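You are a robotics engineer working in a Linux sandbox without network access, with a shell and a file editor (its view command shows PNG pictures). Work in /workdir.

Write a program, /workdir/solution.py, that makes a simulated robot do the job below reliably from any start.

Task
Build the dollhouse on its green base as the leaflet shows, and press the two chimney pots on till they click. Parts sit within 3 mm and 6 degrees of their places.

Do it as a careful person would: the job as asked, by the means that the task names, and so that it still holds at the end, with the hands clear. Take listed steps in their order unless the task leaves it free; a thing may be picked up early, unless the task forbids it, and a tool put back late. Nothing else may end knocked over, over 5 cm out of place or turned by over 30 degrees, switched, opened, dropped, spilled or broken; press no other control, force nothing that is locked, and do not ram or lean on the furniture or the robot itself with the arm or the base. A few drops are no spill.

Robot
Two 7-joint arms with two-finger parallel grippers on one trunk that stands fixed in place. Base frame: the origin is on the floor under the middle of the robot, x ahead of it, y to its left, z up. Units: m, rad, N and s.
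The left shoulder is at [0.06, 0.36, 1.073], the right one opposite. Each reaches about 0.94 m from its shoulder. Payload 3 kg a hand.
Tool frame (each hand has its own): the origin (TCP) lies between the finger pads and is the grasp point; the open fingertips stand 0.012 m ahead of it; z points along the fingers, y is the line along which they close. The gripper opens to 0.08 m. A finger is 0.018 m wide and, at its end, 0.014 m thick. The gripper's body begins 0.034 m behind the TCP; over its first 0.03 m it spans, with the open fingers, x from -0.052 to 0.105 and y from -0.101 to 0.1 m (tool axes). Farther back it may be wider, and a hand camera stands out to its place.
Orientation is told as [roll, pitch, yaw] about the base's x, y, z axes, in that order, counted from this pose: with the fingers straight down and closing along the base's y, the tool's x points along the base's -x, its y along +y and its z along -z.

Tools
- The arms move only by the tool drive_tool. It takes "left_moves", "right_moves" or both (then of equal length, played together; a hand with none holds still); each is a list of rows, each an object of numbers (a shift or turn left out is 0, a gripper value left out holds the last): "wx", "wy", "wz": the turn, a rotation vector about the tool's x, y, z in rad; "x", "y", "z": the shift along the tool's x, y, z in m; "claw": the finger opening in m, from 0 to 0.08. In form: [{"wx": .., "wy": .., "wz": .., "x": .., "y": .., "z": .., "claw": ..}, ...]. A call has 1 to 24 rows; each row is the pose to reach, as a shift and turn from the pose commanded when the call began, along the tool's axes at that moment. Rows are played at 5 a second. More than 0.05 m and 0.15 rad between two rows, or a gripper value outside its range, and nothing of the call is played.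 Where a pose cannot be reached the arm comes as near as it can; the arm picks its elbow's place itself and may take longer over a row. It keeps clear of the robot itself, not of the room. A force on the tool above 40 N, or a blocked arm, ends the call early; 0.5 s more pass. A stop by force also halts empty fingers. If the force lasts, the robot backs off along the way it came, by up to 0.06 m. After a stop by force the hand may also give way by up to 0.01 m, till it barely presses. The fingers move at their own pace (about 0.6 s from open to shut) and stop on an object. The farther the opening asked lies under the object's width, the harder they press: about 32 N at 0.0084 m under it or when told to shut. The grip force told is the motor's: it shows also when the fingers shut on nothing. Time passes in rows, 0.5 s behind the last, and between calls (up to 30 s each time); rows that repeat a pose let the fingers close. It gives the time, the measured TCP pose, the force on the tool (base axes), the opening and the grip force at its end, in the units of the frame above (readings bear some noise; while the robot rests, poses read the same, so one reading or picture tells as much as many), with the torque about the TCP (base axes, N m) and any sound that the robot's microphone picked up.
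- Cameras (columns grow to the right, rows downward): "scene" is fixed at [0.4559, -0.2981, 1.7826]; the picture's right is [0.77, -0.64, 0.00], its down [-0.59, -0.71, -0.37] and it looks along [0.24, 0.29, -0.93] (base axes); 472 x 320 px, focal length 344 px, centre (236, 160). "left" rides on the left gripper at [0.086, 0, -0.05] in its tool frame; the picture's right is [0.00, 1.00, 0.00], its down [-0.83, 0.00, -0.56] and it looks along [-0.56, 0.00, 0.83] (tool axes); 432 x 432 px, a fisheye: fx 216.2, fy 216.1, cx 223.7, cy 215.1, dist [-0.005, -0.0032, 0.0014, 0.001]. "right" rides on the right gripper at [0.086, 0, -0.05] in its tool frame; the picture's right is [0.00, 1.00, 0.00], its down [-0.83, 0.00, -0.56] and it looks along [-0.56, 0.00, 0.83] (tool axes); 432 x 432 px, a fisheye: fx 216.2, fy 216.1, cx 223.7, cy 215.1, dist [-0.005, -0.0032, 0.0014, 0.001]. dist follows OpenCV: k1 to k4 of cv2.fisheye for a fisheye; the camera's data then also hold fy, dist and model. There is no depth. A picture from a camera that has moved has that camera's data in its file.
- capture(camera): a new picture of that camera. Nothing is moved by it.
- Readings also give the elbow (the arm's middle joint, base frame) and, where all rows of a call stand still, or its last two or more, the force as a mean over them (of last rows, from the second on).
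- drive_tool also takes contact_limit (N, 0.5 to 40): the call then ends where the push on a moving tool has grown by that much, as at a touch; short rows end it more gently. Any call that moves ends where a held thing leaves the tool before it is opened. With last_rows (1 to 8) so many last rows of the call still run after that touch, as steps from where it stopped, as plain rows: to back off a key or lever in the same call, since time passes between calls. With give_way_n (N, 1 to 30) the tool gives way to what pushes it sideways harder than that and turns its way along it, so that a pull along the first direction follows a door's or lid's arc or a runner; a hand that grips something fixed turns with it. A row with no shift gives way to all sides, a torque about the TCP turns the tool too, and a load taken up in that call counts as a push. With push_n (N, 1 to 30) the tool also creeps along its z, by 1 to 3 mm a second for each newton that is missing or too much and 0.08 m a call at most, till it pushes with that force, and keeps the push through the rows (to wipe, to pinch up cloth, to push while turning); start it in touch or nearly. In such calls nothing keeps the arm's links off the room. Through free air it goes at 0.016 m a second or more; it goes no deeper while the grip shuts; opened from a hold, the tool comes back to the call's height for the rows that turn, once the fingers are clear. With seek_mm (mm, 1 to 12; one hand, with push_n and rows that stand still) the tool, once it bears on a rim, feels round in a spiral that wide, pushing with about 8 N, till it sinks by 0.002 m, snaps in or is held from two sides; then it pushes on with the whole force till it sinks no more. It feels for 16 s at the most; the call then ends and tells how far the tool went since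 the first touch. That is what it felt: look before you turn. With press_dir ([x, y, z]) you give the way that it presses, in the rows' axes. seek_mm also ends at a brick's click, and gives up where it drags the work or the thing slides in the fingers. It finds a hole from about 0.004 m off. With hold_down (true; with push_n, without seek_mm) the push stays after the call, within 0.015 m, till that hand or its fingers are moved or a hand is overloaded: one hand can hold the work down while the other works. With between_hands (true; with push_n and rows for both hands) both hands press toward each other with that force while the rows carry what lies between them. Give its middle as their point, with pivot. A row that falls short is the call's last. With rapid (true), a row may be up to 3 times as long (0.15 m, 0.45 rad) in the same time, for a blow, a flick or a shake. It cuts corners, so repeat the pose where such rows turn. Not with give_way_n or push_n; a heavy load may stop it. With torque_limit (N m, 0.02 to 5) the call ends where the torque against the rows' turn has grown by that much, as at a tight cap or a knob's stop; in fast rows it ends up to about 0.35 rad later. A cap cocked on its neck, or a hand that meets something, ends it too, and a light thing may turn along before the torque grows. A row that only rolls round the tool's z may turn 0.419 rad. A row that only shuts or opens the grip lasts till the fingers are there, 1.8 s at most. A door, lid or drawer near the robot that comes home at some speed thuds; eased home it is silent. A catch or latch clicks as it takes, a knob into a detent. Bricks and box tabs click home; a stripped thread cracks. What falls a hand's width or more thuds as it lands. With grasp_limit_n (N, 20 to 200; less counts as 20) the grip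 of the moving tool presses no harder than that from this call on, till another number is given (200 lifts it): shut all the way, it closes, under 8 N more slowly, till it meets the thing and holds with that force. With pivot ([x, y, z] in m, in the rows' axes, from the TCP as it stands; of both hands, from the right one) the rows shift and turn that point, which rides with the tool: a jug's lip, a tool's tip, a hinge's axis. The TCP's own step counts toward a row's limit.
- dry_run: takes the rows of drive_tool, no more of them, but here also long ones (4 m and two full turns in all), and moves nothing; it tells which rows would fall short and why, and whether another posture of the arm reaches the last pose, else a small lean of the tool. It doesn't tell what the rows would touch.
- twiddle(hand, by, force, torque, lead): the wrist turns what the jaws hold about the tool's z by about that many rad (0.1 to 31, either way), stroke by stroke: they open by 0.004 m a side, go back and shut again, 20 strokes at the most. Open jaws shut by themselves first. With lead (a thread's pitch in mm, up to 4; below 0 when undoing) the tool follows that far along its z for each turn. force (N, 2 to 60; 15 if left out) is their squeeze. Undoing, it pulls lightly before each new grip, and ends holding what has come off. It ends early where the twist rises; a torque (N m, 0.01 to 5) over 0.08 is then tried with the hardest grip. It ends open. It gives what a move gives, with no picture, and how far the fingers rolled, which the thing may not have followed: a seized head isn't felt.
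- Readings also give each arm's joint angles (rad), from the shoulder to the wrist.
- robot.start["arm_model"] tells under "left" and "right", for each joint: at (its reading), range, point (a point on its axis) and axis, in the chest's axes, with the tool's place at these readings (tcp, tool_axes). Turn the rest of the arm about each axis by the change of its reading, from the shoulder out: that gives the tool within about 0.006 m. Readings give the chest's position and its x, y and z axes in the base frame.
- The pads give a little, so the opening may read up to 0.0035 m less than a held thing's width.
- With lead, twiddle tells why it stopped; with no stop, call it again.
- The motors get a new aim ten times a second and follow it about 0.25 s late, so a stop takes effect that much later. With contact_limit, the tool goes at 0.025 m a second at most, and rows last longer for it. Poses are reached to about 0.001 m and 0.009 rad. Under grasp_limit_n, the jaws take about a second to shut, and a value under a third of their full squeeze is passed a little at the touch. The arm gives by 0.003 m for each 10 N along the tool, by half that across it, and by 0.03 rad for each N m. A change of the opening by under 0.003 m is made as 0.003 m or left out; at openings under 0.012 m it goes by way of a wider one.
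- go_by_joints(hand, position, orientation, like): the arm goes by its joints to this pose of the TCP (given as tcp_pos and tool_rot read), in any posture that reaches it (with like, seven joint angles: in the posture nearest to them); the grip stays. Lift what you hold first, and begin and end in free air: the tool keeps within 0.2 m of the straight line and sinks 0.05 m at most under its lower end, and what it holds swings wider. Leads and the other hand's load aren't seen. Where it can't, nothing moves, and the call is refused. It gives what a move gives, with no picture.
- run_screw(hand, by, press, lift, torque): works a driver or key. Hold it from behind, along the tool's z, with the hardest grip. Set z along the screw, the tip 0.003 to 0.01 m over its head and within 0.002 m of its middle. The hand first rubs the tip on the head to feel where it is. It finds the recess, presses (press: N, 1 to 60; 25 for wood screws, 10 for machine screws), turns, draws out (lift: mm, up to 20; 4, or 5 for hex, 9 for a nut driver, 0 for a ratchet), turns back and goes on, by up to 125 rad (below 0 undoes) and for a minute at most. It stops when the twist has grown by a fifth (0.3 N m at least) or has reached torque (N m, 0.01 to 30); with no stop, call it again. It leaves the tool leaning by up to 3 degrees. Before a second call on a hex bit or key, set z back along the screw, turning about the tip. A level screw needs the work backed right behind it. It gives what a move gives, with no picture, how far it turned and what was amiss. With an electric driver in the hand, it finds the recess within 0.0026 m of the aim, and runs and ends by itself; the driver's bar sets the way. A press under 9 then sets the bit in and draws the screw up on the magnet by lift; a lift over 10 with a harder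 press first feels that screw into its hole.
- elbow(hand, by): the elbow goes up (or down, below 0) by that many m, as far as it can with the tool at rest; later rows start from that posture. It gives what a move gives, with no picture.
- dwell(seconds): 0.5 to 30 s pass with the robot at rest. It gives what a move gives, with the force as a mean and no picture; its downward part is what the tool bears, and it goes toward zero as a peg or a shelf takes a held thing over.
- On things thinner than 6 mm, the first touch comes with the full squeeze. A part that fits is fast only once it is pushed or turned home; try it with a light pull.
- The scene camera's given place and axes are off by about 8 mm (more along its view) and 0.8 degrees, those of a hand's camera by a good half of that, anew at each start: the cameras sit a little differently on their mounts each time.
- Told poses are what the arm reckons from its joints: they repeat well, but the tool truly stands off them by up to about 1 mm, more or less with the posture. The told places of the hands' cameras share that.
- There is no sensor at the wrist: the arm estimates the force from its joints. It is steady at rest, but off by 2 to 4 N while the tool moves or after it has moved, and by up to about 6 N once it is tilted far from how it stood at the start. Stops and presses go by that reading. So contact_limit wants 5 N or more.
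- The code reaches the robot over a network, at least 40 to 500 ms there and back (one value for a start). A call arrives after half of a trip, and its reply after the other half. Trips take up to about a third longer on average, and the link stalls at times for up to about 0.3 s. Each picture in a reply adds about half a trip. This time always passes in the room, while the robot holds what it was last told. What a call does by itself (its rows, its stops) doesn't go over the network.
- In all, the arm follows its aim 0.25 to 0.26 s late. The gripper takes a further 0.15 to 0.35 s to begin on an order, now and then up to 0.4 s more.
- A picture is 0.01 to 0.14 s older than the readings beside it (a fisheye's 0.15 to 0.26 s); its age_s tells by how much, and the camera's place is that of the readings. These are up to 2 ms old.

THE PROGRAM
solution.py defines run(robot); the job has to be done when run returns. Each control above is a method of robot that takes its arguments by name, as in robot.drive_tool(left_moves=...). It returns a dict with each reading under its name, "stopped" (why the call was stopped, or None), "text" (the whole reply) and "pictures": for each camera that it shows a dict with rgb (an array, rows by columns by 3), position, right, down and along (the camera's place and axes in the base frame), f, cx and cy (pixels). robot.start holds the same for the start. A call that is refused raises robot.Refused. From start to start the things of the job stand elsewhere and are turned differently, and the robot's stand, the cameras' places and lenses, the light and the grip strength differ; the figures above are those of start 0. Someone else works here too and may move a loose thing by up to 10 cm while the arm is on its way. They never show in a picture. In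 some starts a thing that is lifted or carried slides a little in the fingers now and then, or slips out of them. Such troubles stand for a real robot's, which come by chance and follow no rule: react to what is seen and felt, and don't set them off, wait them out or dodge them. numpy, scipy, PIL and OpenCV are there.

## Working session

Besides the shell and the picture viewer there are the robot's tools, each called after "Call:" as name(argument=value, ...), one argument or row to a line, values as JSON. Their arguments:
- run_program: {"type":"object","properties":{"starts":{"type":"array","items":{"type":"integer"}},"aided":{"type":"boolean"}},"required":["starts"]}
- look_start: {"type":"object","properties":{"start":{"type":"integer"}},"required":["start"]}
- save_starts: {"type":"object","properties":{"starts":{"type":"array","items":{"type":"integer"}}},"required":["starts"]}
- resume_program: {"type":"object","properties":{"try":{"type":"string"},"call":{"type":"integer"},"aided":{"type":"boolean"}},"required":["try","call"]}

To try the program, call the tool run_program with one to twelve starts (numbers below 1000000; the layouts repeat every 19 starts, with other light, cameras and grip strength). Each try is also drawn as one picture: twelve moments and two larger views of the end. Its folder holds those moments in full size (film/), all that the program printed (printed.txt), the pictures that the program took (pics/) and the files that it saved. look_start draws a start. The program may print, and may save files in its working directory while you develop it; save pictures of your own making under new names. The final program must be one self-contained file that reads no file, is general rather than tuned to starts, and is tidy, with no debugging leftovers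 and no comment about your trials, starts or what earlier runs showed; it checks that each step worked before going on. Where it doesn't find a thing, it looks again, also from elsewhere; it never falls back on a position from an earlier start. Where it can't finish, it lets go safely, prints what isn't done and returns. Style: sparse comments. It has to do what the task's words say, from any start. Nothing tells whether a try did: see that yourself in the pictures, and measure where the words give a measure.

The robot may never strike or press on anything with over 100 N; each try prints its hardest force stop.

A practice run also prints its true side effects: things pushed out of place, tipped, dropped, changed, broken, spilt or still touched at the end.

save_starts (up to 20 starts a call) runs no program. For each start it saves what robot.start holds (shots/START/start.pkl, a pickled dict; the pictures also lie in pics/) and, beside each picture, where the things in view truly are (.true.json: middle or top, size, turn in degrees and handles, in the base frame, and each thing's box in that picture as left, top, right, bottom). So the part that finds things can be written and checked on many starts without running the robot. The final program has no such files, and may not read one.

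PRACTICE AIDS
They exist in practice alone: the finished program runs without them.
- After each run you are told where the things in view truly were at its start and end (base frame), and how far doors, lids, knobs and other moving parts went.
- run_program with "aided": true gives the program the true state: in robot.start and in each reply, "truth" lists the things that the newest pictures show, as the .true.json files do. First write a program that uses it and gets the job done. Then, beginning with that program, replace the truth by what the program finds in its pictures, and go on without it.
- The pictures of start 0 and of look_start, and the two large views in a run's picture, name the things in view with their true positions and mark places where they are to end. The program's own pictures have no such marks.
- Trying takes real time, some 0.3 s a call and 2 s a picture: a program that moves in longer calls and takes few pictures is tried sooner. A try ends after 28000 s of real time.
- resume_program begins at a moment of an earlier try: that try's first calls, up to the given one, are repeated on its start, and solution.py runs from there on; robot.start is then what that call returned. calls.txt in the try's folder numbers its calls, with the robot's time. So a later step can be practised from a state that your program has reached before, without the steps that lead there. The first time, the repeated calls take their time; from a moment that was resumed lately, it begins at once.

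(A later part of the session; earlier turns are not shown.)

```bash
cd /workdir; cat src/e_plan.py
```

```text
# ---------------------------------------------------------------- planning

DOWN = np.diag([-1.0, 1.0, -1.0])
WRIST_REACH = 0.718


def hand_axes(heading, lean=(0, 0)):
    """The camera stands out toward the heading; the fingers lean toward lean, by its length."""
    return rot([lean[1], -lean[0], 0]) @ rot((heading + np.pi) * UP) @ DOWN


PALM = np.vstack([lattice((-21, 21), (-102, 102), (-34, -34))]
                 + [lattice((-x, x), (-102, 102), (z, z), step=7) for x, z in ((25, -48), (28, -68), (32, -95))]
                 + [lattice((-52, -30), (-22, 22), (-85, -48), step=8), lattice((68, 105), (-17, 17), (-72, -36), step=8),
                    lattice((30, 68), (-10, 10), (-62, -62), step=8), lattice((-45, 45), (-45, 45), (-170, -110), step=15)])
HULL = np.vstack([PALM[::5], lattice((-9, 9), (-54, 54), (12, 12), step=18)])
WRIST = unit(lattice((-1, 1), (-1, 1), (-1, 0), step=0.3)) * 0.065


def finger_points(opening):
    one = np.vstack([lattice((-9, 9), (0, y), (z, z), step=5) for y, z in
                     ((14, 12), (14, 6), (14, 0), (14, -6), (17, -12), (21, -19), (24, -26))]) + [0, opening / 2, 0]
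    return np.vstack([one, one * [1, -1, 1]])


def hand_shape(opening):
    """The fingers with a margin and the palm, to mask them in pictures."""
    outline = ((-0.3, 13.5), (16, 13.5), (27, -25), (27, -36), (-0.3, -36))
    return Shape([Solid('other', [(x, s * (opening / MM / 2 + y), z) for x in (-11, 11) for y, z in outline])
                  for s in SIDES] + [box('other', (-21, 21), (-102, 102), (-120, -34))])


def wrist_of(shoulder, T):
    flange = T[:3, 3] - 0.207 * T[:3, 2]
    out = flange - shoulder
    return flange - 0.088 * unit(out - T[:3, 2] * (out @ T[:3, 2]))


def stretch(arm, T):
    return norm(wrist_of(arm.shoulder, T) - arm.shoulder)


def within_reach(arm, T):
    """The pose, drawn in toward the shoulder if the arm is too short for it."""
    out = wrist_of(arm.shoulder, T) - arm.shoulder
    excess = norm(out[:2]) - np.sqrt(WRIST_REACH ** 2 - out[2] ** 2)
    return shifted(T, -max(excess, 0) * unit(out * [1, 1, 0]))


def forearm_of(out):
    """The forearm's line with the elbow up, for a wrist that stands so far out from the shoulder."""
    side = unit(np.array([-out[1], out[0], 0]))
    return rot(side * (np.arccos(min((0.0476 + out @ out) / (0.7856 * norm(out)), 1)) + 0.21)) @ unit(out), side


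def wrist_bend(arm, T):
    """How far the hand hangs down from the forearm's line; near zero the wrist may flip over."""
    forearm, side = forearm_of(wrist_of(arm.shoulder, T) - arm.shoulder)
    return np.arctan2(np.cross(forearm, T[:3, 2]) @ side, forearm @ T[:3, 2]) + abs(T[:3, 2] @ side)


def wrist_strain(arm, T):
    """A cost that grows as the wrist's joints near their limits, for a hand that may point anywhere."""
    z, out = T[:3, 2], wrist_of(arm.shoulder, T) - arm.shoulder
    for _ in range(3):
        forearm, side = forearm_of(out)
        across = unit(forearm - z * (forearm @ z))
        out = T[:3, 3] - 0.207 * z - 0.088 * across - arm.shoulder
    heading = arm.split(T)[3] - np.arctan2(out[1], out[0])
    twist = heading + wrap(np.arctan2(across @ T[:3, 1], across @ T[:3, 0]) - heading) - arm.easy_heading
    roll, bend = np.arctan2(z @ side, z @ np.cross(side, forearm)), np.arccos(forearm @ z)
    return strain(arm, T) + 6 * (max(abs(roll) - 1.5, 0) + max(0.6 - bend, 0) + max(abs(twist) - 1.8, 0))


def gap(points, bodies):
    """The least distance of the points from the bodies, counted up to 3 cm."""
    least = 0.03
    for body in bodies:
        local, shape = apply(inv(body.T), points), body.shape
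        local = local[((local > shape.low - least) & (local < shape.high + least)).all(1)]
        if len(local):
            least = min(least, shape.distance(local).min())
    return least


def hand_gap(arm, T, opening, part, world):
    others = [b for b in world if b is not part]
    bulk = np.vstack([apply(T, PALM), wrist_of(arm.shoulder, T) + WRIST])
    fingers = apply(T, finger_points(opening))
    return min(gap(bulk, others) - 2 * MM, gap(fingers, others), fingers[:, 2].min() - TABLE, bulk[:, 2].min() - TABLE)


class Grasp:
    """A hand pose on a part, the part's width there and the play to come and go with (mm)."""

    def __init__(self, pose, width, play, cost, turn=0.0):
        self.pose, self.approach = pose, flat(*pose[:3, 3], turn) @ frame(R=pose[:3, :3])
        self.width, self.opening, self.cost = width * MM, min((width + play) * MM, 0.08), cost


def from_above(point, heading, lean, width, play, cost=0.0, turn=0.0):
    pose = frame(np.array(point) * MM, hand_axes(np.radians(heading), np.radians(lean)))
    return Grasp(pose, width, play, cost + norm(np.radians(lean)) ** 2 * 4 + abs(turn) / 4, np.radians(turn))


@functools.lru_cache(None)
def grasps_for(shape):
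    """The grasps with which a part can be set into the house."""
    leans = range(0, 65, 5)
    if shape is STAIRS:
        return [from_above((0, y, z), 90, (0, a), 26, 22 + abs(turn), k / 4, turn)
                for a in leans for turn in (0, -12, 12, -22, 22)
                for k, (y, z) in enumerate(((19, 50), (13, 42), (5, 33), (-4, 24), (-8, 30)))]
    if shape in (DOOR_WALL, WINDOW_WALL):
        return ([from_above((0, 2, 60), 90, (0, a), 59, 14, abs(a - 20) / 30) for a in leans]
                + [from_above((14 * s, 0, 62), 90 - 90 * s, (0, a), 8, 14, 15) for s in SIDES for a in (0, 10)])
    if shape in (DOOR, WINDOW):
        return [from_above((0, 0, shape.high[2] / MM - 1), 90, (0, a), 44, 14, abs(a - 20) / 30) for a in range(0, 45, 3)]
    if shape in (SIDE_WALL, INNER_WALL):
        return [from_above((0, y, 61), 90, (0, a), 8, 14, abs(y + 8) / 20 + abs(a - 15) / 30)
                for a in leans for y in (-8, -16, -24, -32)]
    if shape is FLOOR:
        return ([from_above((27, -35.85, 11), 0, (-a, 0), 36.3, 13) for a in (0, 5, 10, 15, -5, -10, -15)]
                + [from_above((71, y, 12 if a else 11), 90, (0, a), 58, 13, 2) for y in (3, -4) for a in (0, 10, 20, 30)])
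    if shape is ROOF:
        return ([from_above((0, 0, 61.5), 90, (0, a), 60, 12, abs(a - 20) / 30) for a in leans[:8]]
                + [from_above((0, 0, 58), 180, (-a, 0), 8, 14, 3) for a in leans[:5]])
    return [from_above((0, 0, z), 0, (a, 0), 16, 20, abs(a - 20) / 30 + cost) for a in leans for z, cost in ((19, 0), (26, 4))]


def strain(arm, T):
    """A cost that grows as the arm straightens or its wrist nears a limit."""
    reach, heading = stretch(arm, T), arm.split(T)[3]
    out = T[:3, 3] - arm.shoulder
    twist = abs(heading - np.arctan2(out[1], out[0]) - arm.easy_heading)
    if reach > WRIST_REACH or twist > 2.4:
        return np.inf
    return (max(reach - 0.685, 0) / 0.012) ** 2 + 4 * max(twist - 1.9, 0) + 6 * max(0.3 - wrist_bend(arm, T), 0)


def tightness(room):
    return (max(0.006 - room, 0) / 0.002) ** 2 + 20 * (room < 0.5 * MM) if room > -1.5 * MM else np.inf


Plan = collections.namedtuple('Plan', 'cost grasp hold')
NO_PLAN = Plan(np.inf, None, None)


def cheapest(plans, extra, enough=1000):
    """The plan that is best once an extra cost is added, which is slow to reckon."""
    found = [NO_PLAN]
    for cost, grasp, hold in sorted(plans, key=lambda p: p[0]):
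        if cost >= min(p.cost for p in found) or len(found) > enough:
            break
        cost += extra(grasp, hold)
        found += [Plan(cost, grasp, hold)] * bool(cost < np.inf)
    return min(found, key=lambda p: p.cost)


def repeat_cost(part, hold):
    """A cost for holds that are like those which have failed."""
    cosines = [(hold * failed)[:3, :2].sum(0) for failed in part.failed_holds if norm((hold - failed)[:3, 3]) < 0.015]
    return sum(20 * (max(x, 0) ** 4 + y ** 4) for x, y in cosines)


def facing(arm, part, seat):
    """A round part's seat is turned so that a grasp's lean points away from the shoulder."""
    out = seat[:3, 3] - arm.shoulder
    return flat(*seat[:3, 3], np.arctan2(out[1], out[0])) if part is POT else seat


def holds_for(part):
    """Each grasp with its cost and its hand pose on the part, for each way round that the part may go."""
    spins = symmetries(part.shape)
    if part.shape is ROOF or not (part.stray or part.shape is POT):
        spins = spins[:1]
    return [(grasp.cost, grasp, spin @ grasp.approach) for grasp in grasps_for(part.shape) for spin in spins]


def plan_grasp(arm, part, goal, world):
    """The best grasp that is in reach and in the clear both at the part and where it is let go."""
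    goal = facing(arm, part.shape, goal)

    def crowding(grasp, hold):
        return tightness(min(gap(apply(hold, PALM), [Body('', part.shape)]),
                             *(hand_gap(arm, T, grasp.opening, part, world) for T in (part.T @ hold, goal @ grasp.pose))))

    return cheapest([(cost + repeat_cost(part, hold) + strain(arm, part.T @ hold) + strain(arm, goal @ grasp.pose), grasp, hold)
                     for cost, grasp, hold in holds_for(part) if (part.T @ hold)[2, 2] < -0.4], crowding)


def outlook(arm, spot, eye):
    """A hand pose that shows the spot from about the eye's place."""
    out, heading = unit((spot - arm.shoulder) * [1, 1, 0]), arm.split(arm.T)[3]

    def option(back, turn, lean):
        T = arm.viewpoint(eye - back * out, turn, lean * out[:2])
        sight = unit(spot - eye + back * out) @ T[:3, :3] @ unit(np.array([-0.35, 0, 1]))
        return strain(arm, T) + 40 * back - 30 * sight + 12 * max(0.45 - wrist_bend(arm, T), 0) + abs(turn - heading) / 2, T

    return min(itertools.starmap(option, itertools.product(
        (0, 0.03, 0.06, 0.1, 0.15, 0.22, 0.3), arm.easy_heading + np.arange(-2.4, 2.5, 0.4), np.arange(0, 0.7, 0.15))),
        key=lambda o: o[0])[1]


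def outline_gap(body, T, other):
    """The gap between the footprints of a body at pose T and another body."""
    corners = [apply(pose, [(x, y, 0) for x in (s.low[0], s.high[0]) for y in (s.low[1], s.high[1])])[:, :2]
               for pose, s in ((T, body.shape), (other.T, other.shape))]
    a, b = (c @ np.hstack([T[:2, :2], other.T[:2, :2]]) for c in corners)
    return max((a.min(0) - b.max(0)).max(), (b.min(0) - a.max(0)).max())


def site_strain(left, right, T):
    """How far the arms have to stretch for the farthest steps with the base at T."""
    reaches = [stretch(left, T @ frame((0.048, 0.046, 0.104), hand_axes(np.pi / 2, (0, 0.5)))),
               stretch(left, T @ frame((0, 0.048, 0.078), hand_axes(np.pi / 2, (0, 0.5)))),
               stretch(left, T @ frame((0.091, -0.028, 0.08), hand_axes(np.pi / 2, (0, 0.5)))),
               stretch(right, T @ frame((0.027, -0.036, 0.1), hand_axes(0))) - 0.01,
               stretch(right, facing(right, POT, T @ frame((-0.068, 0, 0.25))) @ frame(R=hand_axes(0, (0.5, 0))))]
    return np.log(np.exp(np.array(reaches) / 0.005).sum()) * 0.005


def plan_site(left, right, base, world):
    """Poses that slide the base to where both arms reach all of the house and the floors stay free."""
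    others = [b for b in world if not b.carrier and b is not base]
    palms = [apply(b.T @ grasps_for(FLOOR)[0].pose, PALM) for b in others if b.shape is FLOOR]
    palms = np.vstack([np.zeros((1, 3))] + [p[p[:, 2] < TABLE + 0.1] for p in palms])

    def cost(T):
        room = min(outline_gap(base, T, b) for b in others)
        walls = [Body('', SIDE_WALL, T @ frame((x, -0.004, 0.018))) for x in (-0.091, 0, 0.091)]
        return (max(site_strain(left, right, T), 0.665) + 0.05 * norm(T[:2, 3] - base.T[:2, 3])
                + 0.02 * abs(wrap(yaw_of(T) - yaw_of(base.T))) + 3 * max(0.006 - room, 0)
                + 3 * max(0.009 - gap(palms, walls), 0) + max(-2.0 - yaw_of(T), 0))

    path, least = [base.T], cost(base.T)
    steps = [s for s in itertools.product((-2 * MM, 0, 2 * MM), (-2 * MM, 0, 2 * MM), (-0.015, 0, 0.015)) if any(s)]
    while True:
        T = path[-1]
        options = [flat(T[0, 3] + dx, T[1, 3] + dy, T[2, 3], yaw_of(T) + turn) for dx, dy, turn in steps]
        costs = [cost(option) for option in options]
        if min(costs) > least - 1e-5:
            return path
        path, least = path + [options[np.argmin(costs)]], min(costs)


# ---------------------------------------------------------------- turning a fallen part in two hands

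MEETING = np.array([0.62, 0.0, 1.08])
TURNS = Rotation.random(4000, RANDOM).as_matrix()
# closing axis, width, and the places (xs, ys, zs) between pairs of faces
SHORT_PINCHES = [(0, 8, [0], (-37, -18, 18, 37), (8, 35, 62)), (2, 70, [0], (-15, 15), [35]), (1, 32, [0], (-29, 29), (10, 36))]
LONG_PINCHES = [(1, 8, (-80, -20, 20, 80), [0], (8, 62)), (0, 59, [0], [0], (46, 60)), (2, 70, (-18, 18), [0], [35]),
                (2, 30, (-48, 48), [0], [15]), (2, 10, [-48], [0], [5]), (0, 28.5, (-80.75, 80.75), [0], (42, 60))]
PINCHES = {
    SIDE_WALL: SHORT_PINCHES, INNER_WALL: SHORT_PINCHES, DOOR_WALL: LONG_PINCHES, WINDOW_WALL: LONG_PINCHES,
    WINDOW: [(0, 44, [0], [0], (3, 18, 33)), (1, 15, (-14, 0, 14), [0], (4, 32)), (2, 44, (-12, 12), [0], [18])],
    DOOR: [(0, 44, [0], [0], (5, 28, 51)), (1, 15, (-14, 0, 14), [0], (4, 28, 52)), (2, 64, (-12, 12), [0], [28])],
    STAIRS: [(0, 26, [0], (-18, 0, 22), [9]), (0, 26, [0], [22], (30, 52)), (1, 63, [0], [0], [3]),
             (2, 69, [0], [30], [34.5]), (2, 39.4, [0], [-7], [19.7])],
    FLOOR: [(2, 9, (-45, 0, 60), (-42, 42), [4.5]), (1, 36.3, [27], [-35.85], [4.5]), (1, 22.2, [27], [42.9], [4.5]),
            (0, 58, [71], [7], [4.5])],
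    ROOF: [(0, 60, [0], [0], [55]), (1, 8, (-20, 0, 20), [0], [55]), (1, 22, (-68, 68), [0], [51])],
    POT: [(0, 16, [0], [0], (-1, 4, 12))],
}


@functools.lru_cache(None)
def pinches(shape, step, depths, slack=0):
    """Grasps from all sides, more or less deep. With slack the fingers come askew and turn the part as they shut."""
    grasps, part = [], [Body('', shape)]
    skews = [slack * unit(np.array([x, 0, z])) for x in (-1, 0, 1) for z in (-1, 0, 1) if bool(x or z) == bool(slack)]
    for axis, width, *places in PINCHES[shape]:
        pads = np.vstack([lattice((-4, 4), [side * (width / 2 - 0.5)] * 2, (-6, 6)) for side in SIDES])
        for point, side, angle, back in itertools.product(itertools.product(*places), SIDES, range(0, 360, step), depths):
            y = side * np.eye(3)[axis]
            z = rot(np.radians(angle) * y) @ np.roll(y, 1)
            pose = frame((point - back * z) * MM, np.column_stack([np.cross(y, z), y, z]))
            grasp = Grasp(pose, width, 16 + 35 * slack, back / 3 + 40 * norm(pose[:3, 3] - shape.middle))
            if (shape.distance(apply(pose, pads)).reshape(2, -1).min(1).max() < 0.2 * MM
                    and gap(apply(pose, finger_points(grasp.width + 2 * MM)), part) > 0.8 * MM
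                    and gap(apply(pose, PALM), part) > 4 * MM):
                grasps += [(grasp.cost, grasp, pose @ frame(R=rot(skew))) for skew in skews]
    return grasps


def endings(arm, part, goal, world):
    """The best holds with which the arm could set the part at the goal."""
    goal = facing(arm, part.shape, goal)
    costs = {grasp: strain(arm, goal @ grasp.pose) + tightness(hand_gap(arm, goal @ grasp.pose, grasp.opening, part, world))
             for grasp in grasps_for(part.shape)}
    plans = [(cost + costs[grasp], grasp, hold) for cost, grasp, hold in holds_for(part)
             if costs[grasp] < 25 and np.allclose(grasp.approach, grasp.pose)]
    return sorted(plans, key=lambda p: p[0])[:400 if part.shape is POT else 30]


def hands_gap(A, opening_a, B, opening_b):
    (fingers_a, palm_a), (fingers_b, palm_b) = ((apply(T, finger_points(opening)), apply(T, PALM))
                                                for T, opening in ((A, opening_a), (B, opening_b)))
    return min(cKDTree(a).query(b, distance_upper_bound=0.03)[0].min() - margin for a, b, margin in (
        (fingers_a, fingers_b, 2 * MM), (fingers_a, palm_b, 7 * MM), (palm_a, fingers_b, 7 * MM), (palm_a, palm_b, 14 * MM)))


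def meetings(giver, held, taker, hold):
    """Poses of the part for a hand-over with their costs, the best first."""
    hands = ((giver, held), (taker, hold))
    askew = sum(1 - TURNS @ pose[:3, 2] @ unit(np.array([0.3, -0.7 * arm.sign, -0.65])) for arm, pose in hands)
    poses = [(askew[k], frame(MEETING, TURNS[k]) @ frame(-held[:3, 3])) for k in np.argsort(askew)[:60]]
    return sorted(((8 * cost + sum(wrist_strain(arm, T @ pose) for arm, pose in hands), T) for cost, T in poses), key=lambda m: m[0])


def plan_handover(part, giver, held, opening, taker, options, onward=lambda grasp: 0):
    """The best of the taker's holds while the giver has its own."""
    def meeting(grasp, hold):
        room = hands_gap(held, opening, hold, grasp.opening) if held[:3, 2] @ hold[:3, 2] < 0.5 else 0
        if room < 1.5 * MM:
            return np.inf
        return max(0.008 - room, 0) / MM + max(meetings(giver, held, taker, hold)[0][0] - 3, 0) + onward(grasp)

    return cheapest([(cost + repeat_cost(part, hold), grasp, hold) for cost, grasp, hold in options], meeting, 4)


def plan_pinch(arm, part, world, slack, onward):
    """The best way for the arm to take up a part as it lies."""
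    def crowding(grasp, hold):
        room = np.inf
        for up in (0, 0.012, 0.03, 0.055):
            room = min(room, hand_gap(arm, shifted(part.T @ hold, up * UP), grasp.opening, None, world))
            if room < -0.5 * MM:
                return np.inf
        return tightness(room + 2 * MM) + onward(grasp)

    return cheapest([(cost + 30 * slack + repeat_cost(part, hold) + strain(arm, T) + 6 * (1 + T[2, 2]), grasp, hold)
                     for cost, grasp, hold in pinches(part.shape, 15, (0, 5, 9, 13, 17), slack)
                     for T in [part.T @ hold] if T[2, 2] < -0.45], crowding, 25)


def way_out(arm, world):
    """The shortest slide after which the load can be lifted without taking anything along."""
    part, others = arm.load, [b for b in world if b is not arm.load]
    points = np.vstack([apply(part.T, part.shape.points), apply(arm.T, np.vstack([finger_points(arm.width), PALM[::3]]))])

    def snag(way):
        path = [way * k / 4 + 3 * MM * UP for k in range(1, 5)] + [way + up * UP for up in np.arange(0.006, 0.1, 0.009)]
        return sum(max(-gap(points + step, others) - 2 * MM, 0) for step in path) + 0.1 * norm(way)

    ways = [rot(k * np.pi / 6 * UP)[0] * length for length in (0.01, 0.02, 0.04, 0.06, 0.09) for k in range(12)]
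    return min([np.zeros(3)] + ways * bool(snag(np.zeros(3)) > 2 * MM), key=snag)


def free_ways(arms, part, world):
    """Shifts along which a part can slide, the ones after which it is easiest to take first."""
    others, points, ways = [b for b in world if b is not part], apply(part.T, part.shape.points), []
    tilt = np.tan(np.arccos(min(abs(part.T[2, :3]).max(), 1)))
    touching = min(gap(points, others), 0) - 1.5 * MM
    for turn, length in itertools.product(np.arange(12) * np.pi / 6, (0.02, 0.04)):
        slopes = (length * np.array([np.cos(turn), np.sin(turn), climb]) for climb in (0, tilt))
        way = next((w for w in slopes if all(gap(points + k * w, others) > touching for k in (0.25, 0.5, 0.75, 1))), None)
        if way is not None and all(low + 0.06 < v < high - 0.06 or abs(v - (low + high) / 2) < abs(v - step - (low + high) / 2)
                                   for v, step, (low, high) in zip(middle_of(part) + way, way, WORK_AREA)):
            moved = Body('', part.shape, shifted(part.T, way))
            arm = min(arms, key=lambda a: norm(middle_of(moved) - a.shoulder))
            ease = plan_pinch(arm, moved, others + [moved], 0, lambda grasp: 0).cost
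            ways.append((min(ease, 40) + 150 * norm(moved.T[:2, 3] - part.rest[:2, 3]) + 200 * way[2], way))
    return [way for _, way in sorted(ways, key=lambda w: w[0])]


def plan_drag(arm, part, way, world):
    """A pose for the shut fingers on top of a part, from which they can draw it along."""
    middle, fingers = middle_of(part), finger_points(0)
    rays = unit(middle + lattice((-90, 90), (-90, 90), (0, 0), step=5) * part.shape.radius / 0.09 - (middle + UP))
    reach, _, normal = part.shape.cast(apply(inv(part.T), middle + UP), rays @ part.T[:3, :3])
    level = np.isfinite(reach) & (normal @ part.T[2, :3] > 0.8)
    spots = RANDOM.permutation(middle + UP + rays[level] * reach[level, None])[:60]
    out, plans = unit(middle - arm.shoulder)[:2], []
    for heading, lean, side in itertools.product(arm.easy_heading + np.arange(-2.4, 2.5, 0.4), (0, 0.3, 0.6, 0.85), (0, -1, 1)):
        R = hand_axes(heading, lean * unit(out))
        points = fingers @ R.T
        tip = points[points[:, 2] < points[:, 2].min() + MM].mean(0) + side * 0.01 * R[:, 1] * (not lean)
        plans += [(100 * norm(np.cross(spot - middle, unit(way))) + 2 * lean + abs(side), None, frame(spot - tip, R)) for spot in spots]

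    def crowding(_, T):
        ends = T, shifted(T, way)
        cost = sum(strain(arm, end) for end in ends)
        if cost == np.inf or gap(np.vstack([apply(T, fingers), apply(T, PALM) - 5 * MM * UP]), [part]) < -1.5 * MM:
            return np.inf
        return cost + tightness(min(hand_gap(arm, end, 0, part, world) for end in ends))

    return cheapest(plans, crowding, 20)


def plan_rest(arm, part, world):
    """A hand pose that lays the load low on a flat top, clear of other things."""
    held, shape, plans = inv(part.T) @ arm.T, part.shape, []
    spots = [(None, np.array([x, y, TABLE])) for x in (0.65, 0.7, 0.75, 0.8) for y in np.arange(-0.42, 0.4, 0.06)]
    spots += [(b, apply(b.T, (x, 0, b.shape.high[2]))) for b in world for x in (-0.06, -0.03, 0, 0.03, 0.06)
              if b.shape in (FLOOR, LONG_RACK, SHORT_RACK) and not (b.carrier or b.stray)]
    for (top, spot), yaw, R in itertools.product(spots, np.arange(3) * np.pi / 6, RIGHT_ANGLES):
        height = -((shape.corners - shape.middle) @ R[2]).min()
        T = flat(*spot + (height + MM) * UP, yaw) @ frame(R=R) @ frame(-shape.middle) @ held
        if T[2, 2] < -0.3:
            plans.append((100 * height + 6 * T[2, 2] + 20 * norm(spot[:2] - MEETING[:2]) + strain(arm, T), top, T))

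    def crowding(top, T):
        room = gap(apply(T @ inv(held), shape.points), [b for b in world if b not in (top, part)])
        return tightness(min(room, hand_gap(arm, T, arm.grasp.opening, part, world))) - room / 0.005 + 6

    return cheapest(plans, crowding, 20).hold
```

```bash
cd /workdir; cat src/d_scene.py src/d_stray.py
```

```text
# ---------------------------------------------------------------- finding the things

WORK_AREA = ((0.54, 0.99), (-0.60, 0.50))
ON_TABLE = (0.02, 0.02, 0.0004, 0.002, 0.002, 0.15)
SETTLED = (0.006, 0.006, 0.0007, 0.003, 0.003, 0.05)
Outset = collections.namedtuple('Outset', 'views world')


def levelled(body):
    return flat(*body.T[:2, 3], body.level, yaw_of(body.T))


class Trouble(Exception):
    pass


class Unreachable(Trouble):
    pass


class Scene:
    """All known things. Parts ride on their racks, in a hand or on the house's base."""

    def __init__(self):
        def thing(name, shape, height, *layers):
            body = Body(name, shape, flat(0, 0, TABLE + height * MM))
            body.level, body.layers = body.T[2, 3], layers
            return body

        def rider(name, shape, rack, x=0, y=0, z=0):
            return Body(name, shape, frame(np.array([x, y, z]) * MM), rack)

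        self.base = thing('base', BASE, 0, ('green', 17))
        self.floors = [thing('floor', FLOOR, 18, ('wood', 8)) for _ in range(2)]
        self.roof = thing('roof', ROOF, 18, ('slate', 3), ('brick', 55))
        self.pots = [thing('chimney pot', POT, 0, ('clay', 17)) for _ in range(2)]
        holder = thing('stair holder', STAIR_HOLDER, 14, ('red', 8), ('red', 52))
        long_rack = thing('long rack', LONG_RACK, 14, ('pink', 66), ('white', 32))
        short_rack = thing('short rack', SHORT_RACK, 14, ('yellow', 67), ('blue', 67))
        self.stairs = rider('staircase', STAIRS, holder)
        self.door_wall = rider('door wall', DOOR_WALL, long_rack)
        self.window_wall = rider('window wall', WINDOW_WALL, long_rack, y=50)
        self.door = rider('door', DOOR, long_rack, -102, -63.3, -6)
        self.windows = [rider('window', WINDOW, long_rack, x, -63.3, -6) for x in (102, 34, -34)]
        self.side_walls = [rider('side wall', SIDE_WALL, short_rack, x) for x in (95, 19, -19, -95)]
        self.inner_walls = [rider('inner wall', INNER_WALL, short_rack, x) for x in (57, -57)]
        self.loose = [self.base, *self.floors, self.roof, long_rack, short_rack, holder, *self.pots]
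        self.riders = [self.stairs, self.door_wall, self.window_wall, self.door, *self.windows,
                       *self.side_walls, *self.inner_walls]
        self.world, self.outset = [], None

    def group(self, body):
        return [b for b in self.loose + self.riders if b.rides_on(body)]

    def marks(self, body):
        """The parts of a group that tell its pose; racks are too faint and inserts sit loosely."""
        vague = ('brown', 'white') if body is self.base else ('brown',)
        return [b for b in self.group(body) if b.shape.solids[0].colour not in vague]

    def find(self, body, views, area=WORK_AREA, blurs=(5, 2.5, 1.3), least=0.5):
        """Searches the views for a thing that stands on the table."""
        group, before = self.group(body), body.T
        others = [b for b in self.world if b not in group]
        found = []

        def taken():
            return any(outline_gap(body, body.T, b) < -0.012 for b in others if not b.carrier)

        layers = [(colour, z + (b.T - before)[2, 3] / MM) for b in group if b in self.loose for colour, z in b.layers]
        poses = candidates(body, layers, views, group, area, 12)
        if body in self.world:
            poses.insert(1, (before, max(poses[0][1], 0.1)))
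        for pose, score in poses:
            body.T = flat(*pose[:3, 3], self.upright_yaw(body, yaw_of(pose)))
            if taken() or score < 0.1 or len(found) == 4 or (found and score < 0.65 * found[0][2]):
                continue
            middle = pose[None, :3, 3]
            near = sorted(views, key=lambda v: norm(v.project(middle)[0] - v.centre) / 400 + norm(v.T[:3, 3] - middle))[:4]
            errors = [v.error for v in near]
            share, count = support(fit(near, [Free(body, ON_TABLE)], others + group, blurs, self.marks(body)))
            for v, error in zip(near, errors):
                v.error = error
            found.append((share * (count > 12) * (not taken()), body.T, score))
        note('find', body.name, [(round(float(a), 2), round(float(c), 2)) for a, b, c in found])  # DEV
        share, body.T, _ = max(found, key=lambda f: f[0], default=(0, before, 0))
        if share < least:
            body.T = before
            return False
        self.world = others + group
        return True

    @staticmethod
    def upright_yaw(body, yaw):
        """Of a symmetric thing's two headings, the one with its back away from the robot."""
        return yaw - np.pi * (np.sin(yaw) > 0) if body.shape in (ROOF, SHORT_RACK) else yaw

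    def read_survey(self, views):
        """Calibrates the cameras on the big flat things and finds the rest; gives what is missing."""
        self.world = []
        for body in self.loose[:3]:
            self.find(body, views, blurs=(8, 4, 2), least=0.2)
        if self.world:
            self.calibrate(views, (8, 5, 3))
        self.world = []
        missing = [body.name for body in self.loose if not self.find(body, views)]
        if not missing:
            self.calibrate(views, (2, 1))
            for view in views:
                view.maps.clear()
            self.outset = Outset(views, [Body(b.name, b.shape, b.T) for b in self.world])
        return missing

    def calibrate(self, views, blurs):
        things = [b for b in self.loose if b in self.world]
        return fit(views, [Free(b, ON_TABLE) for b in things], self.world, blurs,
                   [b for thing in things for b in self.marks(thing)], calibrate=True)


def balance(arm, views):
    """Sets a camera's tint from the green of the base."""
    tones = np.vstack([v.tones[40:270, 60:380].reshape(-1, 3) for v in views])
    green = tones[(tones[:, 0] < -0.03) & (tones[:, 1] < -0.35) & (tones[:, 2] > 4.2)]
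    if len(green) > 1500:
        arm.tint = np.median(green, axis=0) - BASE_GREEN


# ---------------------------------------------------------------- finding a part that has fallen

CELL, GRID = 3 * MM, (150, 150, 90)
TUMBLED = (0.008, 0.008, 0.008, 0.2, 0.2, 0.2)
TOPS = (BASE, FLOOR, LONG_RACK, SHORT_RACK, STAIR_HOLDER)
RIGHT_ANGLES = Rotation.create_group('O').as_matrix()


def over_table(points):
    low, high = np.transpose(WORK_AREA)
    return ((points[..., :2] > low + (0.015, -0.05)) & (points[..., :2] < high + (0.08, 0))).all(-1)


def traces(part, view, world):
    """Per pixel, how surely it shows the part's colours on no known thing, and the range of what is known."""
    colours, eye = {s.colour for s in part.shape.solids} - {'wood'} or {'wood'}, view.T[:3, 3]
    height, width = view.rgb.shape[:2]
    rays = view.rays(np.dstack(np.meshgrid(np.arange(0.5, width, 2), np.arange(0.5, height, 2))))
    hits = [view.cast(some, world) for some in np.array_split(rays.reshape(-1, 3), 6)]
    reach, colour = (np.concatenate([hit[k] for hit in hits]).reshape(rays.shape[:2]) for k in (0, 3))
    trusted = np.isfinite(reach) | over_table(eye + rays * (eye[2] - TABLE) / np.maximum(-rays[..., 2:], 0.01))
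    reach, colour, trusted = (cv2.resize(np.float32(image), (width, height), interpolation=cv2.INTER_NEAREST)
                              for image in (reach, colour, trusted))
    known = np.max([cv2.dilate(np.float32(colour == k), np.ones((5, 5))) * view.likeness(NAMES[int(k)]) * (k > 1)
                    for k in np.unique(colour)], axis=0)
    own, ground = (np.max([view.likeness(c) for c in names], axis=0) for names in (colours, {'other', 'brown', 'wood'} - colours))
    sureness = cv2.dilate(own / (own + np.maximum(1.6 * known, ground) + 0.05), np.ones((2, 2)))
    return np.float32(np.minimum(sureness, 0.25 + trusted) + 0.05), np.minimum(reach, 2)


def evidence(part, views, world, low):
    """How well the views agree that the part's colours show in each cell of a grid; below zero inside of things."""
    images, grid = [traces(part, view, world) for view in views], np.zeros(GRID, np.float32)
    for x in range(1, GRID[0] - 1):
        points = low + CELL * (np.indices((1, *GRID[1:])).reshape(3, -1).T + (x, 0, 0))
        total, count = 0.7 * np.log(0.15), 0.7
        for view, (sureness, reach) in zip(views, images):
            at = view.project(points)
            visible = view.shows(at) & (norm(points - view.T[:3, 3], axis=1) < sample(reach, at) + CELL)
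            total, count = total + visible * np.log(sample(sureness, at)), count + visible
        taken = points[:, 2] < TABLE - 1.5 * MM
        for body in world:
            near = np.flatnonzero(norm(points - middle_of(body), axis=1) < body.shape.radius)
            taken[near] |= body.distance(points[near]) < -1.5 * MM
        grid[x, 1:-1, :-1] = np.where(taken, -0.5, np.exp(total / count)).reshape(GRID[1:])[1:-1, :-1]
    return grid


def guesses(part, views, world, spot, outset):
    """Poses at which the part fills the most evidence that was not there at the outset, by many random climbs."""
    shape, low = part.shape, np.r_[spot - CELL * GRID[0] / 2, TABLE - 0.006]
    early = sorted(outset.views, key=lambda view: norm(view.T[:2, 3] - spot))[:7]
    clutter = cv2.dilate(evidence(part, early, outset.world, low), np.ones((5, 5)))
    grid = (evidence(part, views, world, low) * np.clip(1.7 - 2.3 * clutter, 0.3, 1)).ravel()
    cloud = RANDOM.uniform(shape.low - 0.012, shape.high + 0.012, (20000, 3))
    depth = shape.distance(cloud)
    inner, outer = cloud[depth < 0] - shape.middle, cloud[(depth > 0.005) & (depth < 0.01)][:40] - shape.middle
    inner = np.vstack([inner[:55], inner[cKDTree(inner).query(RANDOM.permutation(shape.points)[:40] - shape.middle)[1]]])

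    def score(R, p):
        cells = (np.int32((cloud @ R.as_matrix().transpose(0, 2, 1) + p[:, None] - low) / CELL + 0.5) for cloud in (inner, outer))
        a, b = (grid[np.ravel_multi_index(cell.T, GRID, mode='clip')] for cell in cells)
        return a.mean(0) - 0.35 * np.maximum(b, 0).mean(0)

    odds = np.maximum(grid, 0, dtype=float) ** 5
    cells = np.unravel_index(RANDOM.choice(len(grid), 6000, p=odds / odds.sum()), GRID)
    p, R = low + CELL * np.column_stack(cells), Rotation.random(6000, RANDOM)
    best = score(R, p)
    for scale in np.geomspace(1, 0.08, 70):
        q = p + RANDOM.normal(0, scale * (0.004 + shape.radius / 6), p.shape)
        Q = Rotation.from_rotvec(RANDOM.normal(0, 0.4 * scale, p.shape)) * R
        new = score(Q, q)
        _, place, crowd = np.unique(p // 0.04 @ (1, 100, 10000), return_inverse=True, return_counts=True)
        keep = np.argsort(0.03 * np.log(crowd[place]) - np.maximum(new, best))[:int(len(p) * 0.965)]
        keep += len(p) * (new > best)[keep]
        p, R, best = np.vstack([p, q])[keep], Rotation.concatenate([R, Q])[keep], np.r_[best, new][keep]
    poses, places = [], np.einsum('nij,mj->nmi', R.as_matrix(), inner[:30]) + p[:, None]
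    while len(poses) < 6 and best.max() > 0.15:
        k = best.argmax()
        T = frame(p[k], R[k].as_matrix()) @ frame(-shape.middle)
        poses += [T] * resting(part, T, world, 0.008)
        note('   guess %.2f' % best[k], p[k].round(3), R[k].as_matrix()[2].round(1), resting(part, T, world, 0.008))  # DEV
        best[np.maximum(shape.distance(apply(inv(T), places.reshape(-1, 3))), 0).reshape(len(p), -1).mean(1) < 2.5 * MM] = 0
    return poses


def flips(shape):
    """The turns after which a shape fills about the same space."""
    turns = [frame(shape.middle) @ frame(R=R) @ frame(-shape.middle) for R in RIGHT_ANGLES]
    return [T for T in turns if (shape.distance(apply(T, shape.core)) < 3 * MM).mean() > 0.75]


def resting(part, T, others, slack=0):
    """Whether a part at this pose lies on something and not within it."""
    points, core = apply(T, part.shape.points), apply(T, part.shape.core)
    height, within = points[:, 2].min() - TABLE, np.any([b.distance(core) < 0 for b in others], axis=0).mean()
    return bool(over_table(core.mean(0) + (0.01, 0, 0)) and height > -0.009 - slack and within < 0.25 + 30 * slack
                and min(height - 0.012, gap(points, others)) < 0.013 + slack)


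def lay_flat(part, views, others, share):
    """Sets a part that lies about flat on a top exactly flat on it, if the pictures agree."""
    tilted, middle = part.T, frame(middle_of(part))
    face = max(RIGHT_ANGLES[:, 2], key=lambda axis: axis @ tilted[2, :3])
    lean = np.cross(tilted[:3, :3] @ face, UP)
    T = middle @ frame(R=rot(lean)) @ inv(middle) @ tilted
    tops = [TABLE] + [apply(b.T, b.shape.high)[2] for b in others if b.shape in TOPS and not b.stray]
    rise = min(np.array(tops) - apply(T, part.shape.corners)[:, 2].min(), key=abs)
    if norm(lean) < 0.12 and abs(rise) < 3 * MM:
        part.T, upward = shifted(T, rise * UP), abs(face) > 0.5
        spread = np.r_[np.where(upward, 0.0002, 0.002), np.where(upward, 0.03, 0.002)]
        level = support(fit(views, [Free(part, spread)], others + [part], (2, 1.3, 1.2)))[0]
        note('   flat %.2f %.2f' % (level, share), (rise / MM).round(1), lean.round(2))  # DEV
        part.T, part.spread = (part.T, spread) if level > share - 0.03 else (tilted, SEATED)


def track_down(part, views, scene, spot):
    """Fits a part that may lie anyhow near the spot; False if it is not to be seen."""
    others, turns, before = [b for b in scene.world if b is not part], flips(part.shape), part.T
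    middle, blurs = frame(part.shape.middle), (16, 8, 4, 2, 1.3) if part.shape.radius > 0.08 else (5, 2.5, 1.3)

    def refit(seeds, blurs):
        return best_fit(views, Free(part, TUMBLED), seeds, others + [part], blurs, check=lambda: resting(part, part.T, others))

    poses = guesses(part, views, others, spot, scene.outset)
    unturned = [shifted(before, ((T - before) @ middle)[:3, 3] * (1, 1, 0)) for T in poses[:3]]
    share = refit([before] + unturned + [T @ turn for T in poses for turn in turns[:4]], blurs)
    for _ in range(3):
        if 0.3 < share < 0.7:
            refit([twisted(part.T @ middle, RANDOM.normal(0, 0.7 * bool(k), 6) * TUMBLED) @ inv(middle) for k in range(9)], blurs)
        share = refit([part.T @ turn for turn in turns], (3, 1.5, 1.2))
        if not 0.3 < share < 0.7:
            break
    note('  track', part.name, '%.2f' % share, apply(part.T, part.shape.middle).round(3), 'up', part.T[2, :3].round(2))  # DEV
    stayed = any(near_pose(part.T @ turn, before, 5 * MM, 0.1) for turn in turns)
    if share < (0.5 if stayed else 0.58):
        part.T = before
        return False
    alike = turns if part.shape is WINDOW else symmetries(part.shape)
    part.T = max((part.T @ turn for turn in alike), key=lambda T: np.trace(T[:3, :3] @ before[:3, :3].T))
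    if part.shape is POT and abs(part.T[2, 2]) < 0.8:
        part.T = part.T @ flat(0, 0, 0, np.arctan2(-part.T[2, 0], part.T[2, 1]))
    part.spread = SEATED
    lay_flat(part, views, others, share)
    return True


def review(views, scene, spots, unknown=None):
    """Refits what stands near the spots, where something has fallen; a part that was knocked askew becomes a stray."""
    world = [b for b in scene.world if b is not unknown]
    for body in sorted((b for b in world if root_of(b) in world), key=lambda b: bool(b.carrier)):
        before, marks = body.T, [b for b in scene.marks(body) if b in world] if body in scene.loose else [body]
        if not marks or body.shape in (BOARD_REST, DOOR, WINDOW) or body.distance(np.array(spots)).min() > 0.1:
            continue
        if not (body.carrier or body.stray):
            share, count = support(fit(views, [Free(body, SETTLED, levelled(body))], world, (8, 4, 2, 1.3), marks))
            note('  root', body.name, '%.2f/%d' % (share, count), fmt(twist_between(before, body.T)))  # DEV
            body.T = body.T if share > 0.55 and count > 60 else before
            continue
        share, count = support(fit(views, [Free(body, SEATED)], world, (2, 1.3), [body]))
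        if share < 0.68 and count > 60:
            axis = np.eye(3)[np.argmax((body.shape.high - body.shape.low)[:2])]
            seeds = [before @ frame(R=rot(tilt * axis)) for tilt in (0, -0.12, 0.12, -0.25, 0.25)]
            askew = best_fit(views, Free(body, TUMBLED), seeds, world, (5, 2.5, 1.3), [body])
            note('  near', body.name, '%.2f/%d %.2f' % (share, count, askew), fmt(twist_between(before, body.T)))  # DEV
            if askew > max(share + 0.1, 0.55) and not near_pose(before, body.T, 4 * MM, 0.05):
                note('  KNOCKED', body.name)  # DEV
                body.set_loose()
                continue
        body.T = before


def find_top(view, window, world):
    """Only a window's top has no groove. Notes the shading of the sides in view and turns the model to suit."""
    eye, middle = view.T[:3, 3], frame(WINDOW.middle)
    poses = [window.T @ middle @ frame(R=rot((0, k * np.pi / 2, 0))) @ inv(middle) for k in range(4)]
    for k, T in enumerate(poses):
        points = apply(T, lattice((-13, 13), (-6.4, 6.4), (40, 40), step=0.81))
        pixels = view.project(points)
        clear = view.shows(pixels) & (view.cast(unit(points - eye), world)[0] > norm(points - eye, axis=1) - MM)
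        lines = pixels.reshape(-1, 17, 2)[clear.reshape(-1, 17).all(1)]
        if len(lines) > 10 and T[:3, 2] @ unit(eye - points[0]) > 0.45 and norm(lines[0, 0] - lines[0, -1]) > 13:
            shade = np.log(sample(view.rgb, lines).sum(2).mean(0) + 1)
            window.grooves[k] = (filled(shade) - shade).mean()
            DEV['txt'] += ['groove %d %.2f' % (k, window.grooves[k])]  # DEV
    k = np.argmin(window.grooves + [0, 0.002, 0.001, 0.002])
    if k:
        window.T, window.grooves, window.failed_holds, window.spread = poses[k], np.roll(window.grooves, -k), [], SEATED
        DEV['txt'] += ['TURNED %d' % k]  # DEV
```

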